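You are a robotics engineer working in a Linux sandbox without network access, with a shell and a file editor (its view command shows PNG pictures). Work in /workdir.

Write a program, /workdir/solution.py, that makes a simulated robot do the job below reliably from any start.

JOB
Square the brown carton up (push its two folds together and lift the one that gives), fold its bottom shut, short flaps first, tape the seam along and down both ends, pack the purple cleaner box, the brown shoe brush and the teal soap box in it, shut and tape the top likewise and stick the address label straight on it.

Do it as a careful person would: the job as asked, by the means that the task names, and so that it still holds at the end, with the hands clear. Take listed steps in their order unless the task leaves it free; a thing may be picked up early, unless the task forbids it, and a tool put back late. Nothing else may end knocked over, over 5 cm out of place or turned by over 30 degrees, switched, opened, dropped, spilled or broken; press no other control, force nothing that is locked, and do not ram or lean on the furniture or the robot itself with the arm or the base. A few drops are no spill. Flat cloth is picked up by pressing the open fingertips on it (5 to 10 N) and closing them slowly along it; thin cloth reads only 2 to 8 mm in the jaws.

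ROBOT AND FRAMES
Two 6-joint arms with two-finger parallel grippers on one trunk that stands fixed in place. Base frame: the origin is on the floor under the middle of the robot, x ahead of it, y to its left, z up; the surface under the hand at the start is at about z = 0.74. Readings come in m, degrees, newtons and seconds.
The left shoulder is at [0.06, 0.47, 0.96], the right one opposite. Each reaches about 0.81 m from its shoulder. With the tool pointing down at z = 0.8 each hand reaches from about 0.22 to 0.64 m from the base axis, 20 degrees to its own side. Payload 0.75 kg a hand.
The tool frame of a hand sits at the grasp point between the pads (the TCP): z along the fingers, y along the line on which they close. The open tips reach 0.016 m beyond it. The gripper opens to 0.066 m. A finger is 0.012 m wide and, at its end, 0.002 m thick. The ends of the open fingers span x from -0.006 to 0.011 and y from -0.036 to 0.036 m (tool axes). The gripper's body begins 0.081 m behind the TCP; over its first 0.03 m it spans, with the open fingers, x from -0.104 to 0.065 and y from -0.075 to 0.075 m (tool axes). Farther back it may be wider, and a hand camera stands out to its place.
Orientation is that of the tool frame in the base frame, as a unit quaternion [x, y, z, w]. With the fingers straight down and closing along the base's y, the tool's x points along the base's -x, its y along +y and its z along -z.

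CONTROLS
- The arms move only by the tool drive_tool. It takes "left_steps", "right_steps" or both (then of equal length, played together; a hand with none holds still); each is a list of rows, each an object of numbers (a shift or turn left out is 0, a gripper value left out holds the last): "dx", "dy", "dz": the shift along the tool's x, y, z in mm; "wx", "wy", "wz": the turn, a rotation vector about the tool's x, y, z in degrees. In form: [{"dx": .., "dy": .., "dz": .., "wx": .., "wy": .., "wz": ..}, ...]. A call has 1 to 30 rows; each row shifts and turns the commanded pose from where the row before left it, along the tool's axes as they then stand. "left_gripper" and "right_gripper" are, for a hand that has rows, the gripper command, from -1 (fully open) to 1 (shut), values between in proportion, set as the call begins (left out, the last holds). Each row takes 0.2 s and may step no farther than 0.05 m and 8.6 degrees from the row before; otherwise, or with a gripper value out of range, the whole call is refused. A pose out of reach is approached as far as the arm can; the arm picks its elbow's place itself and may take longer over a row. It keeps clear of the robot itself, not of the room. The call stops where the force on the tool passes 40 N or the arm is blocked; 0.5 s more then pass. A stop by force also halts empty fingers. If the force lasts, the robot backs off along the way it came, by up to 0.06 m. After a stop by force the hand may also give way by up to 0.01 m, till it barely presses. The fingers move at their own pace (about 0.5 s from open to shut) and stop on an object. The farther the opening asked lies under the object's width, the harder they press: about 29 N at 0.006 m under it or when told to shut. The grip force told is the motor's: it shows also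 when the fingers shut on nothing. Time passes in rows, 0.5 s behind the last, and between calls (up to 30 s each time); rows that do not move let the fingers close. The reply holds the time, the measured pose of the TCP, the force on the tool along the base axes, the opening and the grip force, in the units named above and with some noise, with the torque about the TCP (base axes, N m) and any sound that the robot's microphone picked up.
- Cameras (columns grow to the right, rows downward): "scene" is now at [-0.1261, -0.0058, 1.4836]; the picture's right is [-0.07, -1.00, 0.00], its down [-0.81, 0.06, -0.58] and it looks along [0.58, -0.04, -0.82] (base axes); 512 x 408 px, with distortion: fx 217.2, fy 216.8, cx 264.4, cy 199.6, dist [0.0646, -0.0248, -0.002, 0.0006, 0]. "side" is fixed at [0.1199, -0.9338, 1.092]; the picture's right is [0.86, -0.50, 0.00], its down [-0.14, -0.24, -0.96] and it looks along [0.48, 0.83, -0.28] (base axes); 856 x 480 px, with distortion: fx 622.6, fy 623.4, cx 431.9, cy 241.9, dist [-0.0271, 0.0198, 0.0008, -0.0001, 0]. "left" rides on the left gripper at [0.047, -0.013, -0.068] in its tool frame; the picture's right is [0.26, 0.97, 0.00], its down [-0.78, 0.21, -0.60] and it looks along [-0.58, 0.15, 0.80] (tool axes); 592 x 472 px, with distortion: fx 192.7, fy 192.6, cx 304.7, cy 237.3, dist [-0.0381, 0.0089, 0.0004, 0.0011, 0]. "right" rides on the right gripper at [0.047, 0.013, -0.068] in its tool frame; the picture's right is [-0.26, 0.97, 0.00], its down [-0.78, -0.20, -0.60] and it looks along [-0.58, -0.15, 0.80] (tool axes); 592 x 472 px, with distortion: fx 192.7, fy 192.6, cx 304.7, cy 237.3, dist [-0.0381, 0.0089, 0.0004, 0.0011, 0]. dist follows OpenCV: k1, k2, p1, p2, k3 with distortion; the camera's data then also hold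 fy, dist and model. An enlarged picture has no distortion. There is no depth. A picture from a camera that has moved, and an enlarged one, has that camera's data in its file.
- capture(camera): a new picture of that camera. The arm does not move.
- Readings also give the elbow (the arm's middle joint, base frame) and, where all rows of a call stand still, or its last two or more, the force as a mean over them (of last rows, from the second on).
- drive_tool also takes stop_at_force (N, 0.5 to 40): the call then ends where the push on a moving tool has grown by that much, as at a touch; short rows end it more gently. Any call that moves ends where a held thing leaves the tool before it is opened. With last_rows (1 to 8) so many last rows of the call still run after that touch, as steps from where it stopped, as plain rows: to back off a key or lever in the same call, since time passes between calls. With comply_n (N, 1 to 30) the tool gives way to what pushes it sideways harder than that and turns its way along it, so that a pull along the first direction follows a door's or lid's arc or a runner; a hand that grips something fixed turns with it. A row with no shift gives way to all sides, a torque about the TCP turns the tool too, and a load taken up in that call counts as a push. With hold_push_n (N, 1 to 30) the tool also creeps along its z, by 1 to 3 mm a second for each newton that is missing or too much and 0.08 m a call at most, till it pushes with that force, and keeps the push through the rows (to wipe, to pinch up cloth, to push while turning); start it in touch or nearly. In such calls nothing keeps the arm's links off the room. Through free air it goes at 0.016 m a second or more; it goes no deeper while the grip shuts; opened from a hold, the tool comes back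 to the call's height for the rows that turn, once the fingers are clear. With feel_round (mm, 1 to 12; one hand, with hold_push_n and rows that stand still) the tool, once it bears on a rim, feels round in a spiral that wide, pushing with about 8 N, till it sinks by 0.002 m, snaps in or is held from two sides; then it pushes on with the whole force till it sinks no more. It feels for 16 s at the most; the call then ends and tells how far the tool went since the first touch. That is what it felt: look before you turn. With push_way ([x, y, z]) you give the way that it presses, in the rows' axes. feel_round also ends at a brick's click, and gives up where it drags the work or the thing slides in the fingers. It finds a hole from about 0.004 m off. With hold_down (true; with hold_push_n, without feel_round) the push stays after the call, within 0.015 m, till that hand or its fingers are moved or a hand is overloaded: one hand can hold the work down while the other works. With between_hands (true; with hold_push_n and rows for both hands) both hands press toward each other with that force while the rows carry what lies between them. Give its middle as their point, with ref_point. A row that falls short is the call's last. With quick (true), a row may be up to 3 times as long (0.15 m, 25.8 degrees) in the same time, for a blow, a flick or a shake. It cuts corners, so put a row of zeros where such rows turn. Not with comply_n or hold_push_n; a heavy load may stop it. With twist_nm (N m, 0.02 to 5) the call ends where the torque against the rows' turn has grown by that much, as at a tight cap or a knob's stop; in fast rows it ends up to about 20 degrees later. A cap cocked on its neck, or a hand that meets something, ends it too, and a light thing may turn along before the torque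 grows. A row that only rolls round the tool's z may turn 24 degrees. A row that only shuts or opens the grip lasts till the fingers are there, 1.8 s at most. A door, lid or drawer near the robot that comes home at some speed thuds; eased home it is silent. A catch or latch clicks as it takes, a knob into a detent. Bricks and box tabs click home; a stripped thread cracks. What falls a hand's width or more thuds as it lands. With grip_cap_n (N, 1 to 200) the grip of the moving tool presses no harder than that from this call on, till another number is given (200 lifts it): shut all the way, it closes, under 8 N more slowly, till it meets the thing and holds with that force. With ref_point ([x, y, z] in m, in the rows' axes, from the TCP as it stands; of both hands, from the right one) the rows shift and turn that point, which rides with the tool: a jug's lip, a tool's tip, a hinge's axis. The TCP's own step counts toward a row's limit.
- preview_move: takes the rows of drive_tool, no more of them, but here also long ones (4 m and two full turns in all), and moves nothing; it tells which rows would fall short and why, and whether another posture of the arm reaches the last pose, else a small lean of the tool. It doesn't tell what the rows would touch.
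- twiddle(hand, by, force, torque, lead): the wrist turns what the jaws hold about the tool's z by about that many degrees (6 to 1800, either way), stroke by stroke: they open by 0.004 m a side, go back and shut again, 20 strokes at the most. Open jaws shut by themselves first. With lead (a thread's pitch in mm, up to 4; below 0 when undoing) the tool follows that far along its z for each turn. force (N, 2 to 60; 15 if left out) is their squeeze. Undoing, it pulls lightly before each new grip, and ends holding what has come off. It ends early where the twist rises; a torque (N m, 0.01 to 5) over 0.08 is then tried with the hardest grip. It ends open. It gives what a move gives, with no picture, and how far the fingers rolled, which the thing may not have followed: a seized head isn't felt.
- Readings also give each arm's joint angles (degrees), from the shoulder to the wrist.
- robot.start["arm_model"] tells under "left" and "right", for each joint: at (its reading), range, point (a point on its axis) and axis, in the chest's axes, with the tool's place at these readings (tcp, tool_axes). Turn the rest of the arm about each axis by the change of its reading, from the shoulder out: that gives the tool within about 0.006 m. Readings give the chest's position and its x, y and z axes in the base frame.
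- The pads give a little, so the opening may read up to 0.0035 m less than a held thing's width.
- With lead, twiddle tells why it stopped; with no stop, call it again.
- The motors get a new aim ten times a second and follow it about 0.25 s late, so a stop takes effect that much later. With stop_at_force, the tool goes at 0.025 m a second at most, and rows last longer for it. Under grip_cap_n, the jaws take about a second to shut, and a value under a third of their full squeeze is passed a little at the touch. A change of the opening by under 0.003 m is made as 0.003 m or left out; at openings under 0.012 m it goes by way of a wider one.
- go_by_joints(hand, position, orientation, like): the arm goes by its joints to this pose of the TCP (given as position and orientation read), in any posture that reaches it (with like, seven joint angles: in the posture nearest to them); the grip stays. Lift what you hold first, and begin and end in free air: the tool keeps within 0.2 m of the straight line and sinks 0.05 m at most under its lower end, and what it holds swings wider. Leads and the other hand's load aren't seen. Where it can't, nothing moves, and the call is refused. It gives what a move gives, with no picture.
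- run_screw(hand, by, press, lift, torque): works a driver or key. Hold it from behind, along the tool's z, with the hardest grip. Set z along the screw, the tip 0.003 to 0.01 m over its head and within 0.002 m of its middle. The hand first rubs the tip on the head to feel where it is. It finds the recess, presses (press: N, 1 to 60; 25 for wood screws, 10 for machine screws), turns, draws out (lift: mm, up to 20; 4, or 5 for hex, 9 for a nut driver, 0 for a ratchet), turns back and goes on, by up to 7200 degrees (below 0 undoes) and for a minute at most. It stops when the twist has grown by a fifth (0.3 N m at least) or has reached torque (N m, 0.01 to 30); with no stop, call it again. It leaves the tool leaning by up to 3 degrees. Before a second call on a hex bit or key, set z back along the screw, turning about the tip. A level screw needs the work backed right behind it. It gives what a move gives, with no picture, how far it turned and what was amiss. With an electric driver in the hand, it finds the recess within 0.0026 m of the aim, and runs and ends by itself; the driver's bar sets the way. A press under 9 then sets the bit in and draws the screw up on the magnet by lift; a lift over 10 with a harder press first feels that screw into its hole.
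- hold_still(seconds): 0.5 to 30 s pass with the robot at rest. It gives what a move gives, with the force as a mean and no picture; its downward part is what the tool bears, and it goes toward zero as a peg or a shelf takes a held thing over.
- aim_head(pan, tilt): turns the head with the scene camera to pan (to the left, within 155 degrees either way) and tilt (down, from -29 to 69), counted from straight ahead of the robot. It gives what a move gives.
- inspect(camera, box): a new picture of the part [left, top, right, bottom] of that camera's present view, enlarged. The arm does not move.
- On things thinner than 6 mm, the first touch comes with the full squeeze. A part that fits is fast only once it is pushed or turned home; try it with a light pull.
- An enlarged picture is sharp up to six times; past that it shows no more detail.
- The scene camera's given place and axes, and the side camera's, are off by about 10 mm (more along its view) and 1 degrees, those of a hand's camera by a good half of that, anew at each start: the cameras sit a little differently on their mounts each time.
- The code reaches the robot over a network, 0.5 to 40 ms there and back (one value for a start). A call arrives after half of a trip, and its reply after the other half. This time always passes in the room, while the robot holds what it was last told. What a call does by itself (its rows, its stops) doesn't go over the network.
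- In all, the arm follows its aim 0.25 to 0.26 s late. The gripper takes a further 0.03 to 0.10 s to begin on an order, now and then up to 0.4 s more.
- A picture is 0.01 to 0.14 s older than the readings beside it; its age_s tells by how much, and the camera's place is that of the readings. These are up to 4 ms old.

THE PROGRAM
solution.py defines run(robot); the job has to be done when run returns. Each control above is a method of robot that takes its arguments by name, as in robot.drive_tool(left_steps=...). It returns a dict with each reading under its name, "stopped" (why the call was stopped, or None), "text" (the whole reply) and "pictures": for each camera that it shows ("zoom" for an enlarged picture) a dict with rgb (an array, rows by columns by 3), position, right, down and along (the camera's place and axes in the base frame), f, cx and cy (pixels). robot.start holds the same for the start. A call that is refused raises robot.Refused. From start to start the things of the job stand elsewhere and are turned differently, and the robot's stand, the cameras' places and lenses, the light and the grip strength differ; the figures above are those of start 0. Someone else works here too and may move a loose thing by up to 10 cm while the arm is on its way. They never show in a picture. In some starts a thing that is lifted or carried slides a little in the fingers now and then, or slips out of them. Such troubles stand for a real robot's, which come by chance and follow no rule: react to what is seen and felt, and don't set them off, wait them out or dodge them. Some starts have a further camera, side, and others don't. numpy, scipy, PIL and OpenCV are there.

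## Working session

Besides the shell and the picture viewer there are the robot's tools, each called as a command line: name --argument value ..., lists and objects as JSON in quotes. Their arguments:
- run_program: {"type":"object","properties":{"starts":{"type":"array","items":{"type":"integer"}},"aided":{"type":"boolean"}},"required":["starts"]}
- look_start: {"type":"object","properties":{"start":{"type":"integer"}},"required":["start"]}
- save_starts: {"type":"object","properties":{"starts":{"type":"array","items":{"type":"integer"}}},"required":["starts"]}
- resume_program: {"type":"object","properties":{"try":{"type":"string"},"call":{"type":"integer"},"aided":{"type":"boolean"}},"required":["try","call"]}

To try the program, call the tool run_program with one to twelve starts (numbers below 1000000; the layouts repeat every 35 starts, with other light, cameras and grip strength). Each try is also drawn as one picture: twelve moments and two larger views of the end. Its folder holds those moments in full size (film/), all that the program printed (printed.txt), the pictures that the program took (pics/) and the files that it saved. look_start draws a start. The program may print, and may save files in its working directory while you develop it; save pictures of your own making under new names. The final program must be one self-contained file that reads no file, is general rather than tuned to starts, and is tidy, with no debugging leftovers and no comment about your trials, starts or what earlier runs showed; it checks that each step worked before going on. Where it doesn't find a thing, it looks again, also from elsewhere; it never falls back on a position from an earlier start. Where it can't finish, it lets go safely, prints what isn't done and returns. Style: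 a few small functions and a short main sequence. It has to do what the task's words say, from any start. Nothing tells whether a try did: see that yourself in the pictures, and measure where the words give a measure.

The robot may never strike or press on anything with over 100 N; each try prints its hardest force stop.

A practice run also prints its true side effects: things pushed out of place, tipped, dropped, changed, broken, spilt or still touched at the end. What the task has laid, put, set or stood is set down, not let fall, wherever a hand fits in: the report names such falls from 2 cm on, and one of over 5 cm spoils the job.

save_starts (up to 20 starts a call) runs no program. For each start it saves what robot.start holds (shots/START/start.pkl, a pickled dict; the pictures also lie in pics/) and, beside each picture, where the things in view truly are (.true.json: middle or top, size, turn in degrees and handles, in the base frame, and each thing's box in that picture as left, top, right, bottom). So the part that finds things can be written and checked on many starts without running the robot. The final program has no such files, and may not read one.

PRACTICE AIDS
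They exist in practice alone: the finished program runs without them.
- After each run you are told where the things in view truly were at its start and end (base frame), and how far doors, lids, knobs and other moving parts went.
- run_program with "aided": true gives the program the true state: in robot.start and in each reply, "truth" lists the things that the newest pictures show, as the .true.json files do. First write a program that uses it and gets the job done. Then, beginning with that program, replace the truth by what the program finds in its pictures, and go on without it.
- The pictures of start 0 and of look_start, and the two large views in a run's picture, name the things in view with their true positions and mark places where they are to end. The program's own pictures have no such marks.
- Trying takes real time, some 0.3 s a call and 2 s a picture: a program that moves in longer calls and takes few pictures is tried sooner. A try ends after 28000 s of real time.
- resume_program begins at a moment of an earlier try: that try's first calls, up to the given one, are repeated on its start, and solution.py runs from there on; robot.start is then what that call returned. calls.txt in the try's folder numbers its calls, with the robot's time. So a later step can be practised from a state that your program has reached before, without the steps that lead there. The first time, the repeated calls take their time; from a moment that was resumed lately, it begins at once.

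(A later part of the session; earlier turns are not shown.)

```bash
cd /workdir; cat lib0.py lib1.py; cat solution.py
```

```text
import numpy as np, math, time, cv2
from scipy.spatial.transform import Rotation as Rot
np.set_printoptions(precision=3,suppress=True,linewidth=200)
A=lambda *v: np.array(v,float)
def rv(v): return Rot.from_rotvec(np.radians(v)).as_matrix()
def lg(R): return Rot.from_matrix(R).as_rotvec(degrees=True)
def Rz(a): return rv([0,0,a])
def Ry(a): return rv([0,a,0])
def Rx(a): return rv([a,0,0])
def unit(v): v=np.array(v,float); return v/np.linalg.norm(v)
DOWN=np.diag([-1.,1,-1])
UP=A(0,0,1)
def frame(z,y=None,x=None):
    z=unit(z)
    if y is not None: x=unit(np.cross(y,z))
    else: x=unit(x-np.dot(x,z)*z)
    return np.column_stack([x,np.cross(z,x),z])
def pose(r,h): return np.array(r[h+'_position']), Rot.from_quat(r[h+'_orientation']).as_matrix()
SH={'left':A(.06,.47,.96),'right':A(.06,-.47,.96)}
L1,L2,L3,OFF=.3059,.3,.2,11.31
LIM=np.array([[-175,175],[-104,70],[2,178],[-175,175],[-105,126],[-175,175]])
def fk(h,q):
    s=1 if h=='right' else -1
    R1=Rz(s*q[0]); e=SH[h]+R1@Ry(q[1]+OFF)@A(0,0,L1)
    R3=R1@Ry(q[1]+q[2]); w=e+R3@A(0,0,L2)
    R=R3@Rz(s*q[3])@Ry(q[4])@Rz(s*q[5])
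    return w+R[:,2]*L3,R,e,w
def ik(h,p,R,flip=False):
    s=1 if h=='right' else -1
    d=p-R[:,2]*L3-SH[h]; D=np.linalg.norm(d)
    if D>L1+L2-1e-4: return None
    a=math.degrees(math.atan2(d[1],d[0])); el=math.degrees(math.atan2(math.hypot(d[0],d[1]),d[2]))
    b=math.degrees(math.acos((L1*L1+D*D-L2*L2)/(2*L1*D))); c=180-math.degrees(math.acos((L1*L1+L2*L2-D*D)/(2*L1*L2)))
    q2=el-b-OFF; q3=c+OFF
    M=(Rz(a)@Ry(q2+q3)).T@R
    q5=math.degrees(math.acos(np.clip(M[2,2],-1,1))); q4=math.degrees(math.atan2(M[1,2],M[0,2])); q6=math.degrees(math.atan2(M[2,1],-M[2,0]))
    if flip: q5=-q5; q4+=180; q6+=180
    wr=lambda x:(x+180)%360-180
    return A(s*a,q2,q3,s*wr(q4),q5,s*wr(q6))
def near(h,p,R,q0):
    best=None
    for fl in (False,True):
        q=ik(h,p,R,fl)
        if q is None: return None
        for j in (3,5): q[j]=q0[j]+(q[j]-q0[j]+180)%360-180
        if best is None or np.abs(q-q0).sum()<np.abs(best-q0).sum(): best=q
    return best
def margin(q): return -99 if q is None else float(np.minimum(q-LIM[:,0],LIM[:,1]-q).min())
def proj(c,P):
    P=np.asarray(P,float); d=P-c['position']; z=d@c['along']; x=d@c['right']/z; y=d@c['down']/z
    if c.get('dist') is not None:
        k1,k2,p1,p2,k3=c['dist']; r=x*x+y*y; g=1+k1*r+k2*r*r+k3*r**3
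        x,y=x*g+2*p1*x*y+p2*(r+2*x*x),y*g+p1*(r+2*y*y)+2*p2*x*y
    return np.stack([c['cx']+c['f']*x,c['cy']+c.get('fy',c['f'])*y],-1)
def rays(c,uv):
    uv=np.asarray(uv,float).reshape(-1,2)
    K=np.array([[c['f'],0,c['cx']],[0,c.get('fy',c['f']),c['cy']],[0,0,1]])
    n=cv2.undistortPoints(uv[:,None],K,np.array(c['dist'],float) if c.get('dist') is not None else None)[:,0]
    return n[:,:1]*c['right']+n[:,1:]*c['down']+np.array(c['along'])
def onz(c,uv,z):
    d=rays(c,uv); return c['position']+d*((z-c['position'][2])/d[:,2:])
def load(path):
    import json
    c={k:(np.array(v) if isinstance(v,list) else v) for k,v in json.load(open(path[:-4]+'.json')).items()}
    c['rgb']=cv2.imread(path)[:,:,::-1].copy(); return c
class Halt(Exception): pass
class Rig:
    strict=True; watch=['brown carton']
    def __init__(s,robot,cmd=None):
        s.robot=robot; s.r=robot.start; s.cmd={}; s.cams=dict(robot.start.get('pictures',{})); s.t0=time.time()
        if 'left_position' not in s.r: s.r=robot.hold_still(seconds=.5)
        for h in SH: s.cmd[h]=pose(s.r,h)
        if cmd: s.cmd.update(cmd)
    def q(s,h): return np.delete(np.array(s.r[h+'_joint angles']),2)
    def at(s,h): return pose(s.r,h)
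    def go(s,left=None,right=None,mm=35,deg=8,lg_=None,rg=None,wait=0,**kw):
        W={h:(w if isinstance(w,list) else [w]) for h,w in (('left',left),('right',right)) if w is not None}
        for h,g in (('left',lg_),('right',rg)):
            if g is not None and h not in W: W[h]=[s.cmd[h]]
        N=max(len(w) for w in W.values()); rows={h:[] for h in W}; after={h:[] for h in W}; cur=dict(s.cmd)
        for k in range(N):
            n=1; D={}
            for h,w in W.items():
                p2,R2=w[min(k,len(w)-1)]; p,R=cur[h]; R2=R if R2 is None else R2
                D[h]=(np.array(p2)-p,lg(R.T@R2)); n=max(n,math.ceil(np.linalg.norm(D[h][0])*1000/mm-1e-6),math.ceil(np.linalg.norm(D[h][1])/deg-1e-6))
            for i in range(n):
                for h,(d,w) in D.items():
                    p,R=cur[h]; rows[h].append(dict(zip(('dx','dy','dz','wx','wy','wz'),map(float,[*(R.T@d*1000/n),*(w/n)]))))
                    cur[h]=(p+d/n,R@rv(w/n)); after[h].append(cur[h])
        for h in W:
            q=s.q(h)
            for k,(p,R) in enumerate(after[h]):
                q=near(h,p,R,q)
                if margin(q)<1: raise Halt(f'IK {h} row {k}/{len(after[h])} {q} {p}')
        for h in W: rows[h]+=[{}]*wait; after[h]+=[cur[h]]*wait
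        n=len(next(iter(rows.values())))
        for i in range(0,n,30):
            a={h+'_steps':v[i:i+30] for h,v in rows.items()}
            if lg_ is not None: a['left_gripper']=lg_
            if rg is not None: a['right_gripper']=rg
            s.r=s.robot.drive_tool(**a,**kw)
            for h in W: s.cmd[h]=after[h][min(i+30,n)-1]
            extra=[l for l in s.r['text'].split('\n') if not l.startswith(('time_s','left_','right_','chest','head','left joints','right joints','stops so far','stopped in'))]
            if extra: print('   !',extra)
            if 'out of reach' in s.r['text']: raise Halt('reach')
            if s.r['stopped']:
                print('   STOP',s.r['stopped'])
                for h in W: s.cmd[h]=s.at(h)
                if 'stop_at_force' not in kw and s.strict: raise Halt(s.r['stopped'])
                return False
        return True
    def jump(s,h,p,R,like=None):
        kw={} if like is None else {'like':[float(x) for x in (*like[:2],0,*like[2:])]}
        s.r=s.robot.go_by_joints(hand=h,position=[float(x) for x in p],orientation=[float(x) for x in Rot.from_matrix(R).as_quat()],**kw); s.cmd[h]=(np.array(p),R)
    def settle(s,h,p,R,n=2,tol=.0015):
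        for i in range(n):
            pm,Rm=s.at(h)
            if np.linalg.norm(pm-p)<tol: break
            s.go(**{h:(s.cmd[h][0]+p-pm,R@Rm.T@s.cmd[h][1])})
    def show(s,tag=''):
        print(f"[{s.r['time_s']}s/{time.time()-s.t0:.0f}] {tag}",*[f"{h[0]} {s.at(h)[0]} e{np.round((s.at(h)[0]-s.cmd[h][0])*1000).astype(int)} F{np.round(s.r[h+'_contact_force']).astype(int)} w{s.r[h+'_gripper_width']}" for h in SH])
    def snap(s,cam):
        r=s.robot.capture(camera=cam); s.cams[cam]=r['pictures'][cam]; s.truth=r.get('truth'); return s.cams[cam]
    def zoom(s,cam,P,size):
        if cam not in s.cams or cam in SH: s.snap(cam)
        c=s.cams[cam]; H,W=c['rgb'].shape[:2]; u,v=proj(c,P); w=min(W/2,size*c['f']/((np.array(P)-c['position'])@c['along'])); hh=w*H/W
        u=np.clip(u,w,W-w); v=np.clip(v,hh,H-hh)
        r=s.robot.inspect(camera=cam,box=[int(u-w),int(v-hh),int(u+w),int(v+hh)]); s.truth=r.get('truth'); return r['pictures']['zoom']
    def head(s,pan,tilt): s.r=s.robot.aim_head(pan=pan,tilt=tilt); s.cams.pop('scene',None)
    def state(s,tag=''):
        T={t['name']:t for t in (s.truth or [])}
        print('   ',tag,'; '.join(f"{n[13:].replace(' flap','').replace('bottom','b').replace('top','t')} {t['now']:.0f}" for n,t in sorted(T.items()) if 'now' in t))
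        for n,t in T.items():
            if n in s.watch or n not in KNOWN and 'now' not in t: print('       ',n,{k:v for k,v in t.items() if k in('centre','top','yaw','tilt','handles') or n not in KNOWN})
        return T
KNOWN=['brown carton','brown carton inside','red tape gun','purple cleaner box','brown shoe brush','teal soap box','address label','label feeder','folded teal t-shirt']

def tip(P,R): return (np.array(P)-R[:,2]*.016,R)
def guard(f):
    def run(robot):
        try: f(robot)
        except Halt as e: print('HALT',e)
    return run
from lib0 import *
import lib0
Z=.74
PLAY=A(.22,.75,.56,.31,.36,.3)
import pickle,glob
def sind(a): return math.sin(math.radians(a))
def cosd(a): return math.cos(math.radians(a))
def gap(w): return float(np.clip(1-2*w/.066,-1,1))
def down(jaw): return Rz(jaw-90)@DOWN
def blend(a,b,t): return a[0]+(b[0]-a[0])*t,a[1]@rv(lg(a[1].T@b[1])*t)
def count(a,b,mm,deg): return max(1,math.ceil(np.linalg.norm(b[0]-a[0])*1000/mm-1e-6),math.ceil(np.linalg.norm(lg(a[1].T@b[1]))/deg-1e-6))
class Rig(lib0.Rig):
    holding=False
    def __init__(s,robot):
        super().__init__(robot); s.goal={}; s.qg={}; s.way={}; s.bias={}
        for h in SH: s.rebase(h)
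        s.hist=[]; s.mem={}
        if s.r['time_s']>0:
            for f in sorted(glob.glob('/workdir/runs/*/rig.pkl'))[::-1]:
                H=[x for x in pickle.load(open(f,'rb')) if x[0]<=s.r['time_s']]
                if H and s.r['time_s']-H[-1][0]<8 and np.allclose(H[-1][1],s.r['left_position'],atol=.002) and np.allclose(H[-1][2],s.r['right_position'],atol=.002):
                    s.cmd,s.goal,s.qg,s.way,s.bias,s.mem=pickle.loads(H[-1][3]); print('state from',f); break
    def qm(s,h): return near(h,*s.at(h),s.q(h)) if ik(h,*s.at(h)) is not None else s.q(h)
    def rebase(s,h):
        s.goal[h]=s.at(h); s.qg[h]=s.qm(h); s.way[h]=np.zeros(6); s.bias[h]=np.zeros(6); s.cmd[h]=s.aim(h,s.qg[h],s.way[h])
    def jump(s,h,p,R,like=None):
        super().jump(h,p,R,like); s.goal[h]=s.cmd[h]; s.qg[h]=near(h,p,R,s.q(h)); s.bias[h]=np.zeros(6); s.way[h]=np.zeros(6); s.keep()
    def aim(s,h,q,way):
        upper,fore=sind(q[1]+OFF),sind(q[1]+q[2]); tool=fore*cosd(q[4])+cosd(q[1]+q[2])*cosd(q[3])*sind(q[4])
        sag=A(0,1.17*upper+.68*fore+.16*tool,.32*fore+.13*tool,0,0,0)
        return fk(h,q+(PLAY+A(0,.39*abs(sag[1]),0,0,0,0))*way+s.bias[h]-sag)[:2]
    def keep(s):
        s.hist.append((s.r['time_s'],s.r['left_position'],s.r['right_position'],pickle.dumps((s.cmd,s.goal,s.qg,s.way,s.bias,s.mem)))); pickle.dump(s.hist,open('rig.pkl','wb'))
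    def send(s,aims,grips={},wait=0,**kw):
        rows={h:[] for h in aims}; after={h:[] for h in aims}; cur=dict(s.cmd)
        for k in range(len(next(iter(aims.values())))):
            n=max(count(cur[h],aims[h][k],49,8.5) for h in aims)
            for h in aims:
                a=cur[h]
                for i in range(n):
                    p,R=cur[h]; cur[h]=blend(a,aims[h][k],(i+1)/n); after[h].append(cur[h])
                    rows[h].append(dict(zip(('dx','dy','dz','wx','wy','wz'),map(float,[*(R.T@(cur[h][0]-p)*1000),*lg(R.T@cur[h][1])]))))
        for h in aims: rows[h]+=[{}]*wait; after[h]+=[cur[h]]*wait
        n=len(next(iter(rows.values())))
        for i in range(0,n,30):
            s.r=s.robot.drive_tool(**{h+'_steps':v[i:i+30] for h,v in rows.items()},**{h+'_gripper':v for h,v in grips.items()},**kw)
            for h in aims: s.cmd[h]=after[h][min(i+30,n)-1]
            extra=[l for l in s.r['text'].split('\n') if not l.startswith(('time_s','left_','right_','chest','head','left joints','right joints','stops so far','stopped in'))]
            if extra: print('   !',extra)
            if s.r['stopped'] and 'left the tool' in s.r['stopped'] and not s.holding:
                import re
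                k=i+int(re.search(r'row (\d+)',s.r['stopped']).group(1))-1; print('   (let go)',k)
                for h in aims: s.cmd[h]=s.aim(h,s.qm(h),np.zeros(6))
                return s.send({h:after[h][k:] for h in aims},grips,**kw)
            if s.r['stopped'] or 'out of reach' in s.r['text']:
                print('   STOP',s.r['stopped'])
                for h in aims: s.rebase(h)
                s.keep()
                if 'stop_at_force' not in kw and s.strict: raise Halt(s.r['stopped'])
                return False
        s.keep(); return True
    def go(s,left=None,right=None,mm=40,deg=7.5,lg_=None,rg=None,wait=0,settle=0,**kw):
        W={h:(w if isinstance(w,list) else [w]) for h,w in (('left',left),('right',right)) if w is not None}
        grips={h:v for h,v in(('left',lg_),('right',rg)) if v is not None}
        if not W: return s.send({h:[s.cmd[h]] for h in grips},grips,wait,**kw)
        for h in grips: W.setdefault(h,[s.goal[h]])
        aims={h:[] for h in W}; goal=dict(s.goal); qg=dict(s.qg); way=dict(s.way)
        for k in range(max(len(w) for w in W.values())):
            to={h:w[min(k,len(w)-1)] for h,w in W.items()}; to={h:(np.array(p),goal[h][1] if R is None else R) for h,(p,R) in to.items()}
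            n=max(count(goal[h],to[h],mm,deg) for h in W)
            for i in range(n):
                q={h:near(h,*blend(goal[h],to[h],(i+1)/n),qg[h]) for h in W}
                for h in W:
                    if margin(q[h])<1.5: raise Halt(f'IK {h} way {k} row {i}/{n} {q[h]} {to[h][0]}')
                    d=q[h]-qg[h]; way[h]=np.where(np.abs(d)>.02,np.sign(d),way[h])
                if k==0 and i==0 and mm<=20 and any(np.abs((way[h]-s.way[h])*PLAY)[:3].max()>.8 for h in W):
                    for h in W: aims[h].append(s.aim(h,qg[h],way[h]))
                for h in W: qg[h]=q[h]; aims[h].append(s.aim(h,q[h],way[h]))
            goal.update(to)
        s.goal,s.qg,s.way=goal,qg,way
        ok=s.send(aims,grips,wait,**kw)
        for i in range(settle):
            if not ok or not s.settle(list(W)): break
        return ok
    def swing(s,left=None,right=None,flip=False,**kw):
        W={}
        for h,w in(('left',left),('right',right)):
            if w is not None:
                q=ik(h,*w,flip)
                if margin(q)<2: raise Halt(f'swing {h} {q}')
                if (s.qg[h][4]<0)!=flip: s.jump(h,*w,like=q)
                W[h]=q
        n=max(1,math.ceil(max(np.abs(q-s.qg[h]).max() for h,q in W.items())/7))
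        return s.go(**{h:[fk(h,s.qg[h]+(q-s.qg[h])*(i+1)/n)[:2] for i in range(n)] for h,q in W.items()},mm=45,deg=8.2,**kw)
    def settle(s,hands,tol=.0015):
        aims={}
        for h in hands:
            if np.linalg.norm(s.at(h)[0]-s.goal[h][0])<tol: continue
            e=s.qg[h]-s.qm(h); s.bias[h]=np.clip(s.bias[h]+e,-3,3); s.way[h]=np.where(np.abs(e)>.1,np.sign(e),s.way[h])
            aims[h]=[s.aim(h,s.qg[h],s.way[h])]
        if aims: s.send(aims)
        return bool(aims)
    def show(s,tag=''):
        print(f"[{s.r['time_s']}s] {tag}",*[f"{h[0]} {s.at(h)[0]} e{np.round((s.at(h)[0]-s.goal[h][0])*1000).astype(int)} F{np.round(s.r[h+'_contact_force']).astype(int)} w{s.r[h+'_gripper_width']}" for h in SH])
def truth(g,cam='scene'):
    g.snap(cam); return {t['name']:t for t in g.truth}
def look(g,tag,P=A(.38,0,.8),size=.3):
    g.show(tag); g.zoom('scene',P,size); return g.state()
def carton(T):
    t=T['brown carton']; return A(*t['centre']),t['yaw']
def eye(h,P,frm,roll=None):
    """tool pose that puts the hand camera at frm looking at P"""
    s=1 if h=='right' else -1; C=np.column_stack([A(-.26*s,.97,0),A(-.78,-.205*s,-.6),A(-.58,-.15*s,.8)]); C=Rot.from_matrix(C).as_matrix()
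    best=None
    for a in (range(0,360,20) if roll is None else [roll]):
        R=frame(np.array(P)-frm,y=A(0,0,1.)+1e-3)@Rz(a)@C.T; p=frm-R@A(.047,.013*s,-.068); m=margin(ik(h,p,R))
        sc=min(m,15)+20*(-R[2,2])-(50 if p[2]<.8 else 0)
        if best is None or sc>best[0]: best=(sc,p,R)
    return best[1:]
import sys
sys.path.insert(0,'/workdir')
from exp8 import *
@guard
def run(robot):
    g=Rig(robot); c,yaw=upright(g,'start'); K=lambda a,**k:cradle(c,yaw,ZS+.004,a,**k)
    g.go(left=K(10,r=.07),right=(A(.35,-.25,1.0),None),lg_=-1); g.go(left=[K(30),K(50),K(70),K(90),K(90,off=-.012)],mm=12); g.show(); upright(g,'held'); t=truth(g)['red tape gun']
    getgun(g,t['centre'],t['yaw']); ih=tape(g,.835,upright); p,R=g.goal['left']; g.go(left=[(p-R[:,2]*.1,R)]); putgun(g,(.424,-.369,.769),-7,ih)
    c,yaw=upright(g,'end'); g.zoom('scene',c,.17)
```

```bash
cd /workdir; for f in exp1 exp2 exp3 exp4; do echo "#### $f"; cat $f.py; done
```

```text
#### exp1
from lib0 import *
Z=.74
def truth(g,cam='scene'):
    g.snap(cam); return {t['name']:t for t in g.truth}
def down(yaw_jaw): return Rz(yaw_jaw-90)@DOWN
def best(g,h,p,Rs):
    q0=g.q(h); return max(Rs,key=lambda R:(margin(near(h,p,R,q0))>3,-np.linalg.norm(lg(g.cmd[h][1].T@R))))
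def gap(w): return float(np.clip(1-2*w/.066,-1,1))
def reach(g,n=2,**W):
    for i in range(n):
        m={h:g.at(h) for h in W}
        if all(np.linalg.norm(m[h][0]-W[h][0])<.002 for h in W): break
        g.go(**{h:(g.cmd[h][0]+W[h][0]-m[h][0],W[h][1]@m[h][1].T@g.cmd[h][1]) for h in W})
def park(g,t,xy,yaw):
    c=A(*t['centre']); p=A(c[0],c[1],.764); R=best(g,'left',p,[down(t['yaw']+90),down(t['yaw']-90)])
    g.go(left=[(p+UP*.09,R),(p+UP*.05,R)],lg_=gap(t['size'][1]+.018)); reach(g,left=(p+UP*.05,R))
    g.go(left=(g.cmd['left'][0]-UP*.05,None),mm=20); reach(g,left=(p,R)); g.show('at')
    g.go(lg_=1,wait=3); g.show('grip')
    R2=best(g,'left',A(*xy,.764),[Rz(yaw-t['yaw'])@R,Rz(yaw+180-t['yaw'])@R])
    g.go(left=[(p+UP*.09,R),(A(*xy,.85),R2),(A(*xy,.78),R2)]); reach(g,left=(A(*xy,.764),R2)); g.show('put')
    g.go(lg_=gap(t['size'][1]+.018),wait=2); g.go(left=(A(*xy,.86),R2))
def carton(T):
    t=T['brown carton']; return A(*t['centre']),t['yaw']
def look(g,tag,P=A(.38,0,.8),size=.3):
    g.show(tag); g.zoom('scene',P,size); return g.state()
def square(g,c,yaw,top=125):
    u=Rz(yaw)@A(1,0,0); v=np.cross(UP,u); o=A(c[0],c[1],Z)
    def L(t,a,h):
        z=u*math.sin(math.radians(t))-UP*math.cos(math.radians(t)); return tip(o+u*a+UP*h,frame(z,y=v))
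    def Rr(t,a,h,w=.036):
        z=-u*math.sin(math.radians(t))-UP*math.cos(math.radians(t)); R=frame(z,x=-v)
        return tip(o+u*a+UP*h+R[:,1]*w/2,R)
    def C(th,pre=.012):
        t=np.interp(th,[0,50],[22,45]); s=.036*math.tan(math.radians(t))*min(1,th/30); r=.15-pre
        return Rr(t,.11+r*math.cos(math.radians(th))-s*math.sin(math.radians(t)),.003+r*math.sin(math.radians(th))-s*math.cos(math.radians(t)))
    g.go(left=L(25,-.125,.04),right=Rr(22,.275,.04),lg_=-1,rg=gap(.036))
    g.go(left=L(25,-.125,.003),right=Rr(22,.275,.003),mm=20); reach(g,left=L(25,-.125,.003),right=Rr(22,.275,.003))
    bl=g.cmd['left'][0]-L(25,-.125,.003)[0]; br=g.cmd['right'][0]-Rr(22,.275,.003)[0]; print(bl,br)
    B=lambda w,b:(w[0]+b,w[1])
    look(g,'ready')
    g.go(left=B(L(25,-.107,.003),bl),right=B(C(0),br),mm=6); look(g,'push')
    g.go(right=[C(t) for t in(6,12,20,30)],mm=10); look(g,'30')
    g.go(right=[C(t) for t in(40,50,60)],left=L(40,-.107,.005),mm=15); look(g,'60')
    g.go(right=[C(t) for t in(70,80,90)],left=[L(48,-.107,.01),L(55,-.107,.02),L(62,-.107,.03)],mm=15); look(g,'90')
    g.go(right=[C(t) for t in(100,)],left=L(62,-.115,.03),mm=15); look(g,'100')
    g.go(left=L(62,-.2,.05))
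    g.go(right=[C(t) for t in np.linspace(108,top,3)],mm=15); look(g,'top')
    p,R=g.cmd['right']
    g.go(right=[(p+UP*.04+u*.04,R),(p+UP*.08+u*.15,R)],mm=15); look(g,'off')
    g.r=g.robot.hold_still(seconds=5); look(g,'later')
#### exp2
from lib1 import *
def square(g,c,yaw,top=125):
    u=Rz(yaw)@A(1,0,0); v=np.cross(UP,u); o=A(c[0],c[1],Z)
    def W(s,t,a,h,w):
        R=frame(-s*u*sind(t)-UP*cosd(t),x=-v); return tip(o+u*a+UP*h+s*R[:,1]*w,R)
    L=lambda t,a,h:W(-1,t,a,h+zl,0); Rr=lambda a,h:W(1,35,a,h+zr,.033); zl=zr=0
    g.go(left=L(40,-.125,.03),right=Rr(.275,.03),lg_=1,rg=-1)
    g.go(left=L(40,-.125,.006),right=Rr(.275,.006),mm=10); g.go(left=L(40,-.125,-.002),right=Rr(.275,-.002),mm=3); g.show('touch')
    zl,zr=g.at('left')[0][2]-L(40,0,0)[0][2],g.at('right')[0][2]-Rr(0,0)[0][2]; print(zl,zr)
    def C(th):
        pre=np.interp(th,[0,15,40,70],[.010,.010,.006,.002]); r=.15-np.interp(th,[15,60],[0,.004])
        return Rr(.11+r*cosd(th)-pre,.004+r*sind(th))
    g.go(left=L(40,-.12,.002),right=Rr(.27,.0095),mm=10); g.show('hover')
    g.go(left=L(40,-.104,.002),right=C(2),mm=6); look(g,'push')
    g.go(right=[C(t) for t in(7,12,18)],mm=8); look(g,'18')
    g.go(right=[C(t) for t in(25,32,40,50,60)],left=[L(40,-.106,.002),L(40,-.109,.002),L(42,-.112,.003),L(45,-.114,.004)],mm=15); look(g,'60')
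    g.go(right=[C(t) for t in(70,80,90)],left=[L(50,-.114,.01),L(56,-.114,.02),L(62,-.114,.03)],mm=15); look(g,'90')
    g.go(right=[C(t) for t in(100,)],left=L(62,-.12,.03),mm=15); look(g,'100')
    g.go(left=L(62,-.2,.05))
    g.go(right=[C(t) for t in np.linspace(108,top,3)],mm=15); look(g,'top')
    p,R=g.goal['right']
    g.go(right=[(p+UP*.04+u*.06,R),(p+UP*.08+u*.17,R)],mm=15); look(g,'off')
    g.r=g.robot.hold_still(seconds=5); look(g,'later')
def cpose(T):
    th=[t['now'] if 'left' in n or 'right' in n else 180-t['now'] for n,t in T.items() if n.endswith(' wall')]; th=th[0] if th else 90
    e=A(cosd(th),0,sind(th)); n=A(-sind(th),0,cosd(th)); V=A(0,1,0)
    mid={'front':-.075*e-A(0,0,.002),'back':.075*e+A(0,0,.002),'left':A(-.11,0,0)+.002*n,'right':A(.11,0,0)-.002*n}
    P=[];Q=[]
    for k,m in mid.items():
        w=T.get('brown carton' if k=='front' else f'brown carton {k} wall')
        if w: P.append(m); Q.append(w['centre'])
        for f,s in(('top',1),('bottom',-1)):
            t=T.get(f'brown carton {k} {f} flap')
            if t: P.append(m+V*s*(.046 if k in('front','back') else .042)); Q.append(t['pivot'])
    P,Q=np.array(P),np.array(Q); R=Rot.align_vectors(Q-Q.mean(0),P-P.mean(0))[0].as_matrix(); c=Q.mean(0)-R@P.mean(0)
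    return c,R,th
def where(g,tag='',P=A(.38,0,.82),size=.25):
    g.zoom('scene',P,size); T={t['name']:t for t in g.truth}; c,M,th=cpose(T)
    print(f"[{g.r['time_s']}s]",tag,'c',c,'u',M[:,0],'v',M[:,1],'th',th,'|',' '.join(f"{n[13]}{n.split()[3][0]}{t['now']:.0f}" for n,t in sorted(T.items()) if n.endswith(' flap')))
    for n,t in T.items():
        if n not in KNOWN and 'now' not in t and ('tape' in n or 'carton' in n): print('      ',t)
    g.T=T; return c,M,th
def squeeze(c,u,phi,half,t=55):
    fwd=np.cross(UP,u); n=fwd*cosd(phi)-UP*sind(phi)
    return {h:tip(c+s*u*half,frame(-s*u*sind(t)+n*cosd(t),x=s*u)) for h,s in(('left',-1),('right',1))}
def roll(g,c,u,h1,to,phis=(38,128),u2=A(0,-1,0),pre=.006):
    u=unit([u[0],u[1],0]); half=.114+.004
    def path(L): return {h:[x[h] for x in L] for h in SH}
    g.swing(**squeeze(c+UP*.07,u,phis[0],half+.06),flip=True,lg_=-1,rg=-1); g.go(**squeeze(c,u,phis[0],half+.025),settle=1)
    g.go(**squeeze(c,u,phis[0],half-pre),mm=8); g.show('squeezed')
    end=A(*to,Z+h1); L=[]
    for k in np.linspace(0,1,7):
        p=c+(end-c)*k; p[2]=Z+.16
        L.append(squeeze(p,unit(u+(u2-u)*k),phis[0]+(phis[1]-phis[0])*k,half-pre))
    L.append(squeeze(end+UP*.01,u2,phis[1],half-pre))
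    g.go(**path(L[:4]),mm=25); g.show('mid'); where(g,'mid')
    g.go(**path(L[4:]),mm=25)
    g.go(**squeeze(end,u2,phis[1],half-pre),mm=8); g.show('down')
    g.go(**path([squeeze(end,u2,phis[1],half+.02),squeeze(end+UP*.04,u2,phis[1],half+.06)]),mm=15)
#### exp3
from exp2 import *
def path(L): return {h:[x[h] for x in L] for h in L[0]}
def lying(yaw): u=Rz(yaw)@A(1,0,0); return np.column_stack([u,np.cross(UP,u),UP])
def clamp(c,yaw,phi,half):
    u=Rz(yaw)@A(1,0,0); w=rv(-u*phi)@np.cross(UP,u); n=np.cross(u,w); lean=35*cosd(phi)
    return {h:tip(c+s*u*half,frame(-s*u*cosd(lean)-n*sind(lean),y=-s*w)) for h,s in(('left',-1),('right',1))}
def roll(g,c,yaw,end,yaw2,phis=(45,135),pre=.010,high=.16):
    half=.117
    g.swing(**clamp(c+UP*.08,yaw,phis[0],half+.04),lg_=-1,rg=-1); g.go(**clamp(c,yaw,phis[0],half+.02),settle=1); where(g,'pre')
    g.go(**clamp(c,yaw,phis[0],half-pre),mm=6); g.show('squeezed'); where(g,'squeezed')
    n=round((phis[1]-phis[0])/15); L=[]
    for k in np.linspace(0,1,n+1):
        p=c+(end-c)*k; p[2]=max(p[2]+.02,Z+high-abs(k-.5)*.08)
        L.append(clamp(p,yaw+(yaw2-yaw)*k,phis[0]+(phis[1]-phis[0])*k,half-pre))
    g.go(**path(L[:1]),mm=15); g.show('lift'); where(g,'lift')
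    g.go(**path(L[1:n//2+1]),mm=25); g.show('mid'); where(g,'mid')
    g.go(**path(L[n//2+1:]),mm=25); g.show('up'); where(g,'up')
    g.go(**clamp(end,yaw2,phis[1],half-pre),mm=8); g.show('down'); where(g,'down')
    g.go(**path([clamp(end,yaw2,phis[1],half+.02),clamp(end+UP*.08,yaw2,phis[1],half+.05)]),mm=15); where(g,'free')
def pinchpose(c,M,a=54,depth=.022,back=0,end=-1,low=0.):
    u,v,w=M.T; n=-end*v*cosd(a)-w*sind(a)
    return {h:tip(c+s*u*.112+end*v*(.117-depth+back)-w*low,frame(n,x=-w)) for h,s in(('left',-1),('right',1))}
def standup(g,c,y0,to,yaw):
    M=lying(y0)
    g.go(**{h:(g.goal[h][0]*A(1,1,0)+UP*1.0,None) for h in SH})
    g.swing(**pinchpose(c+UP*.15,M,back=.04),lg_=gap(.035),rg=gap(.035)); g.go(**pinchpose(c,M,back=.035),settle=1); g.show('pre'); where(g,'pre')
    g.go(**pinchpose(c,M),mm=10,settle=1); where(g,'in'); g.go(lg_=1,rg=1,wait=3); g.show('pinched'); where(g,'pinched')
    end=A(*to,Z+.121); L=[]
    for k in np.linspace(0,1,7):
        p=c+(end-c)*k; p[2]=Z+np.interp(k,[0,.3,.7,1],[.10,.15,.16,.16])
        L.append(pinchpose(p,lying(y0+(yaw-y0)*k)@Rx(-70*k)))
    g.go(**path(L[:2]),mm=25); g.show('lift'); where(g,'lift')
    g.go(**path(L[2:4]),mm=25); g.show('mid'); where(g,'mid')
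    g.go(**path(L[4:]),mm=25); g.show('up'); where(g,'up')
    M2=lying(yaw)@Rx(-90)
    g.go(**pinchpose(end+UP*.03,M2,a=34),grip_cap_n=3,lg_=1,rg=1,wait=5); g.show('weak'); where(g,'weak')
    g.go(**pinchpose(end,M2,a=34),mm=6); g.show('down'); where(g,'down')
    g.go(lg_=gap(.03),rg=gap(.03),wait=2,grip_cap_n=200); g.go(**pinchpose(end,M2,back=.05,a=10),mm=20); where(g,'free')
#### exp4
from exp3 import *
def axes(yaw): u=Rz(yaw)@A(1,0,0); return u,np.cross(UP,u)
def hinge(c,yaw,s,short,rim):
    """hinge point and inward direction of a flap; s=-1/+1 side along u (short) or across (long)"""
    d=axes(yaw)[0 if short else 1]
    return A(c[0],c[1],rim)+s*d*(.110 if short else .075),-s*d
def onflap(H,inw,ang,r,tilt,x,off=.005,side=0,lean=0):
    e=UP*cosd(ang)+inw*sind(ang); n=UP*sind(ang)-inw*cosd(ang); t=np.cross(UP,inw)
    z=(inw*sind(tilt)-UP*cosd(tilt))*cosd(lean)-x*sind(lean)
    return tip(H+e*r+n*off+t*side,frame(z,x=x))
def shorts(c,yaw,rim,angs,r=.055,off=.005):
    u,w=axes(yaw)
    return {'left':onflap(*hinge(c,yaw,-1,True,rim),angs[0],r,np.interp(angs[0],[0,90,140],[40,32,28]),-w,off),
            'right':onflap(*hinge(c,yaw,1,True,rim),angs[1],r,np.interp(angs[1],[0,90,140],[0,8,14]),-w,off+np.interp(angs[1],[0,60],[.008,0]),lean=np.interp(angs[1],[30,110],[25,3]))}
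def longs(c,yaw,rim,angs,r=.06,off=.005,side=0):
    u,w=axes(yaw)
    return {h:onflap(*hinge(c,yaw,s,False,rim),a,r,45,-u,off,side) for h,s,a in(('left',1,angs[0]),('right',-1,angs[1]))}
def turn(g,c,yaw,to,yaw2):
    def P(c,yaw,up=0):
        u,w=axes(yaw); return {h:tip(A(c[0],c[1],Z+.121+.092+up)+s*u*.112,frame(-UP*cosd(a)-w*sind(a),x=-w)) for h,s,a in(('left',-1,10),('right',1,-25))}
    g.go(**P(c,yaw,.045),lg_=gap(.04),rg=gap(.04),settle=1); g.go(**P(c,yaw),mm=20); g.go(lg_=1,rg=1,wait=3); where(g,'pinched')
    g.go(**path([P(c[:2]+(np.array(to)-c[:2])*k,yaw+(yaw2-yaw)*k,.02) for k in np.linspace(0,1,8)]),mm=25); where(g,'turned')
    g.go(**P(to,yaw2,.002),mm=6); g.go(lg_=gap(.04),rg=gap(.04),wait=2); g.go(**P(to,yaw2,.045),mm=25)
def standing(g,tag=''):
    c,M,th=where(g,tag,A(.38,-.08,.86)); return c,math.degrees(math.atan2(M[1,0],M[0,0]))
def wedge(c,yaw,z,off=-.035):
    u,w=axes(yaw); return tip(A(c[0],c[1],z)+w*off,frame(-UP,x=w))
def fold_longs(g,rim):
    c,yaw=standing(g,'start')
    L=lambda a,**k:longs(c,yaw,rim+.004,(a,a),**k)
    g.go(left=(g.goal['left'][0]+A(-.02,.05,.04),None))
    g.swing(left=L(-35,r=.14)['left'],right=wedge(c,yaw,rim+.11),rg=-1)
    g.go(left=L(-15)['left'],right=wedge(c,yaw,rim+.03),settle=1); standing(g,'pre')
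    g.go(right=wedge(c,yaw,rim-.012),mm=10); g.show(); standing(g,'wedged')
    for a in (20,60,90): g.go(left=[L(x)['left'] for x in(a-15,a)],mm=12); g.show(); standing(g,str(a))
    g.go(right=wedge(c,yaw,rim+.11)); g.swing(right=L(-35,r=.14)['right'],rg=1); g.go(right=L(-15)['right'],settle=1); standing(g,'pre')
    g.go(right=[L(a)['right'] for a in(10,35,60,90)],mm=15); g.show(); standing(g,'both')
    g.go(**L(105),mm=8); g.r=g.robot.hold_still(seconds=8); g.show(); standing(g,'held')
    g.go(**path([L(70),L(30,r=.09)])); standing(g,'off')
def crease(c,yaw,rim,ang,up=0,out=0):
    u,w=axes(yaw); P={}
    for h,s in(('left',-1),('right',1)):
        H,inw=hinge(c,yaw,s,True,rim); t=np.interp(ang,[0,90,152],[40,35,27]); r=np.interp(ang,[0,90,120,152],[.052,.042,.045,.054]); off=np.interp(ang,[60,120,152],[.005,-.003,-.014])
        p,R=onflap(H,inw,ang,r,t,-w,off); P[h]=(p-.033*(inw*cosd(t)+UP*sind(t))+UP*up-inw*out,R)
    return P
def fold_shorts(g,rim):
    c,yaw=standing(g,'start'); S=lambda a,**k:crease(c,yaw,rim,a,**k)
    g.go(**{h:(g.goal[h][0]+A(0,s*.05,.0),None) for h,s in(('left',1),('right',-1))},lg_=-1,rg=-1)
    g.swing(**S(-15,up=.06,out=.02)); g.go(**S(-15),settle=1); standing(g,'pre')
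    g.go(**path([S(a) for a in np.linspace(0,152,9)]),mm=15); g.show('in'); standing(g,'in')
    g.r=g.robot.hold_still(seconds=9)
    g.go(**path([S(a) for a in (130,100)]+[S(90,up=.03),S(90,up=.14,out=.04)]),mm=30); standing(g,'off')
def turn2(g,to,yaw2):
    c,yaw=standing(g,'start')
    def P(c,yaw,up=0):
        u,w=axes(yaw); return {h:tip(A(c[0],c[1],Z+.121+.096+up)+s*(w*.077-u*.05),frame(-UP*cosd(a)+u*sind(a),x=-s*u)) for h,s,a in(('left',1,25),('right',-1,0))}
    g.swing(**P(c,yaw,.06),lg_=gap(.04),rg=gap(.04),settle=1); g.go(**P(c,yaw),mm=20); g.go(lg_=1,rg=1,wait=3); standing(g,'pinched')
    g.go(**path([P(c[:2]+(np.array(to)-c[:2])*k,yaw+(yaw2-yaw)*k,.02) for k in np.linspace(0,1,8)]),mm=25); standing(g,'turned')
    g.go(**P(to,yaw2,.002),mm=6); g.go(lg_=gap(.04),rg=gap(.04),wait=2); g.go(**P(to,yaw2,.06),mm=25)
def fold_longs(g,rim):
    c,yaw=standing(g,'start'); u,w=axes(yaw)
    L=lambda a,**k:longs(c,yaw,rim+.004,(a,a),**k)
    g.go(**{h:(g.goal[h][0]+s*w*.05,None) for h,s in(('left',1),('right',-1))},lg_=1,rg=1)
    g.swing(**L(-30,r=.15)); g.go(**L(-18),settle=1); standing(g,'pre')
    for a in (20,60,90): g.go(**path([L(x) for x in(a-15,a)]),mm=12); g.show(); standing(g,str(a))
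    g.go(**L(108),mm=8); g.r=g.robot.hold_still(seconds=8); g.show(); standing(g,'held')
    g.go(**path([L(70),L(30,r=.09)])); standing(g,'off')
```

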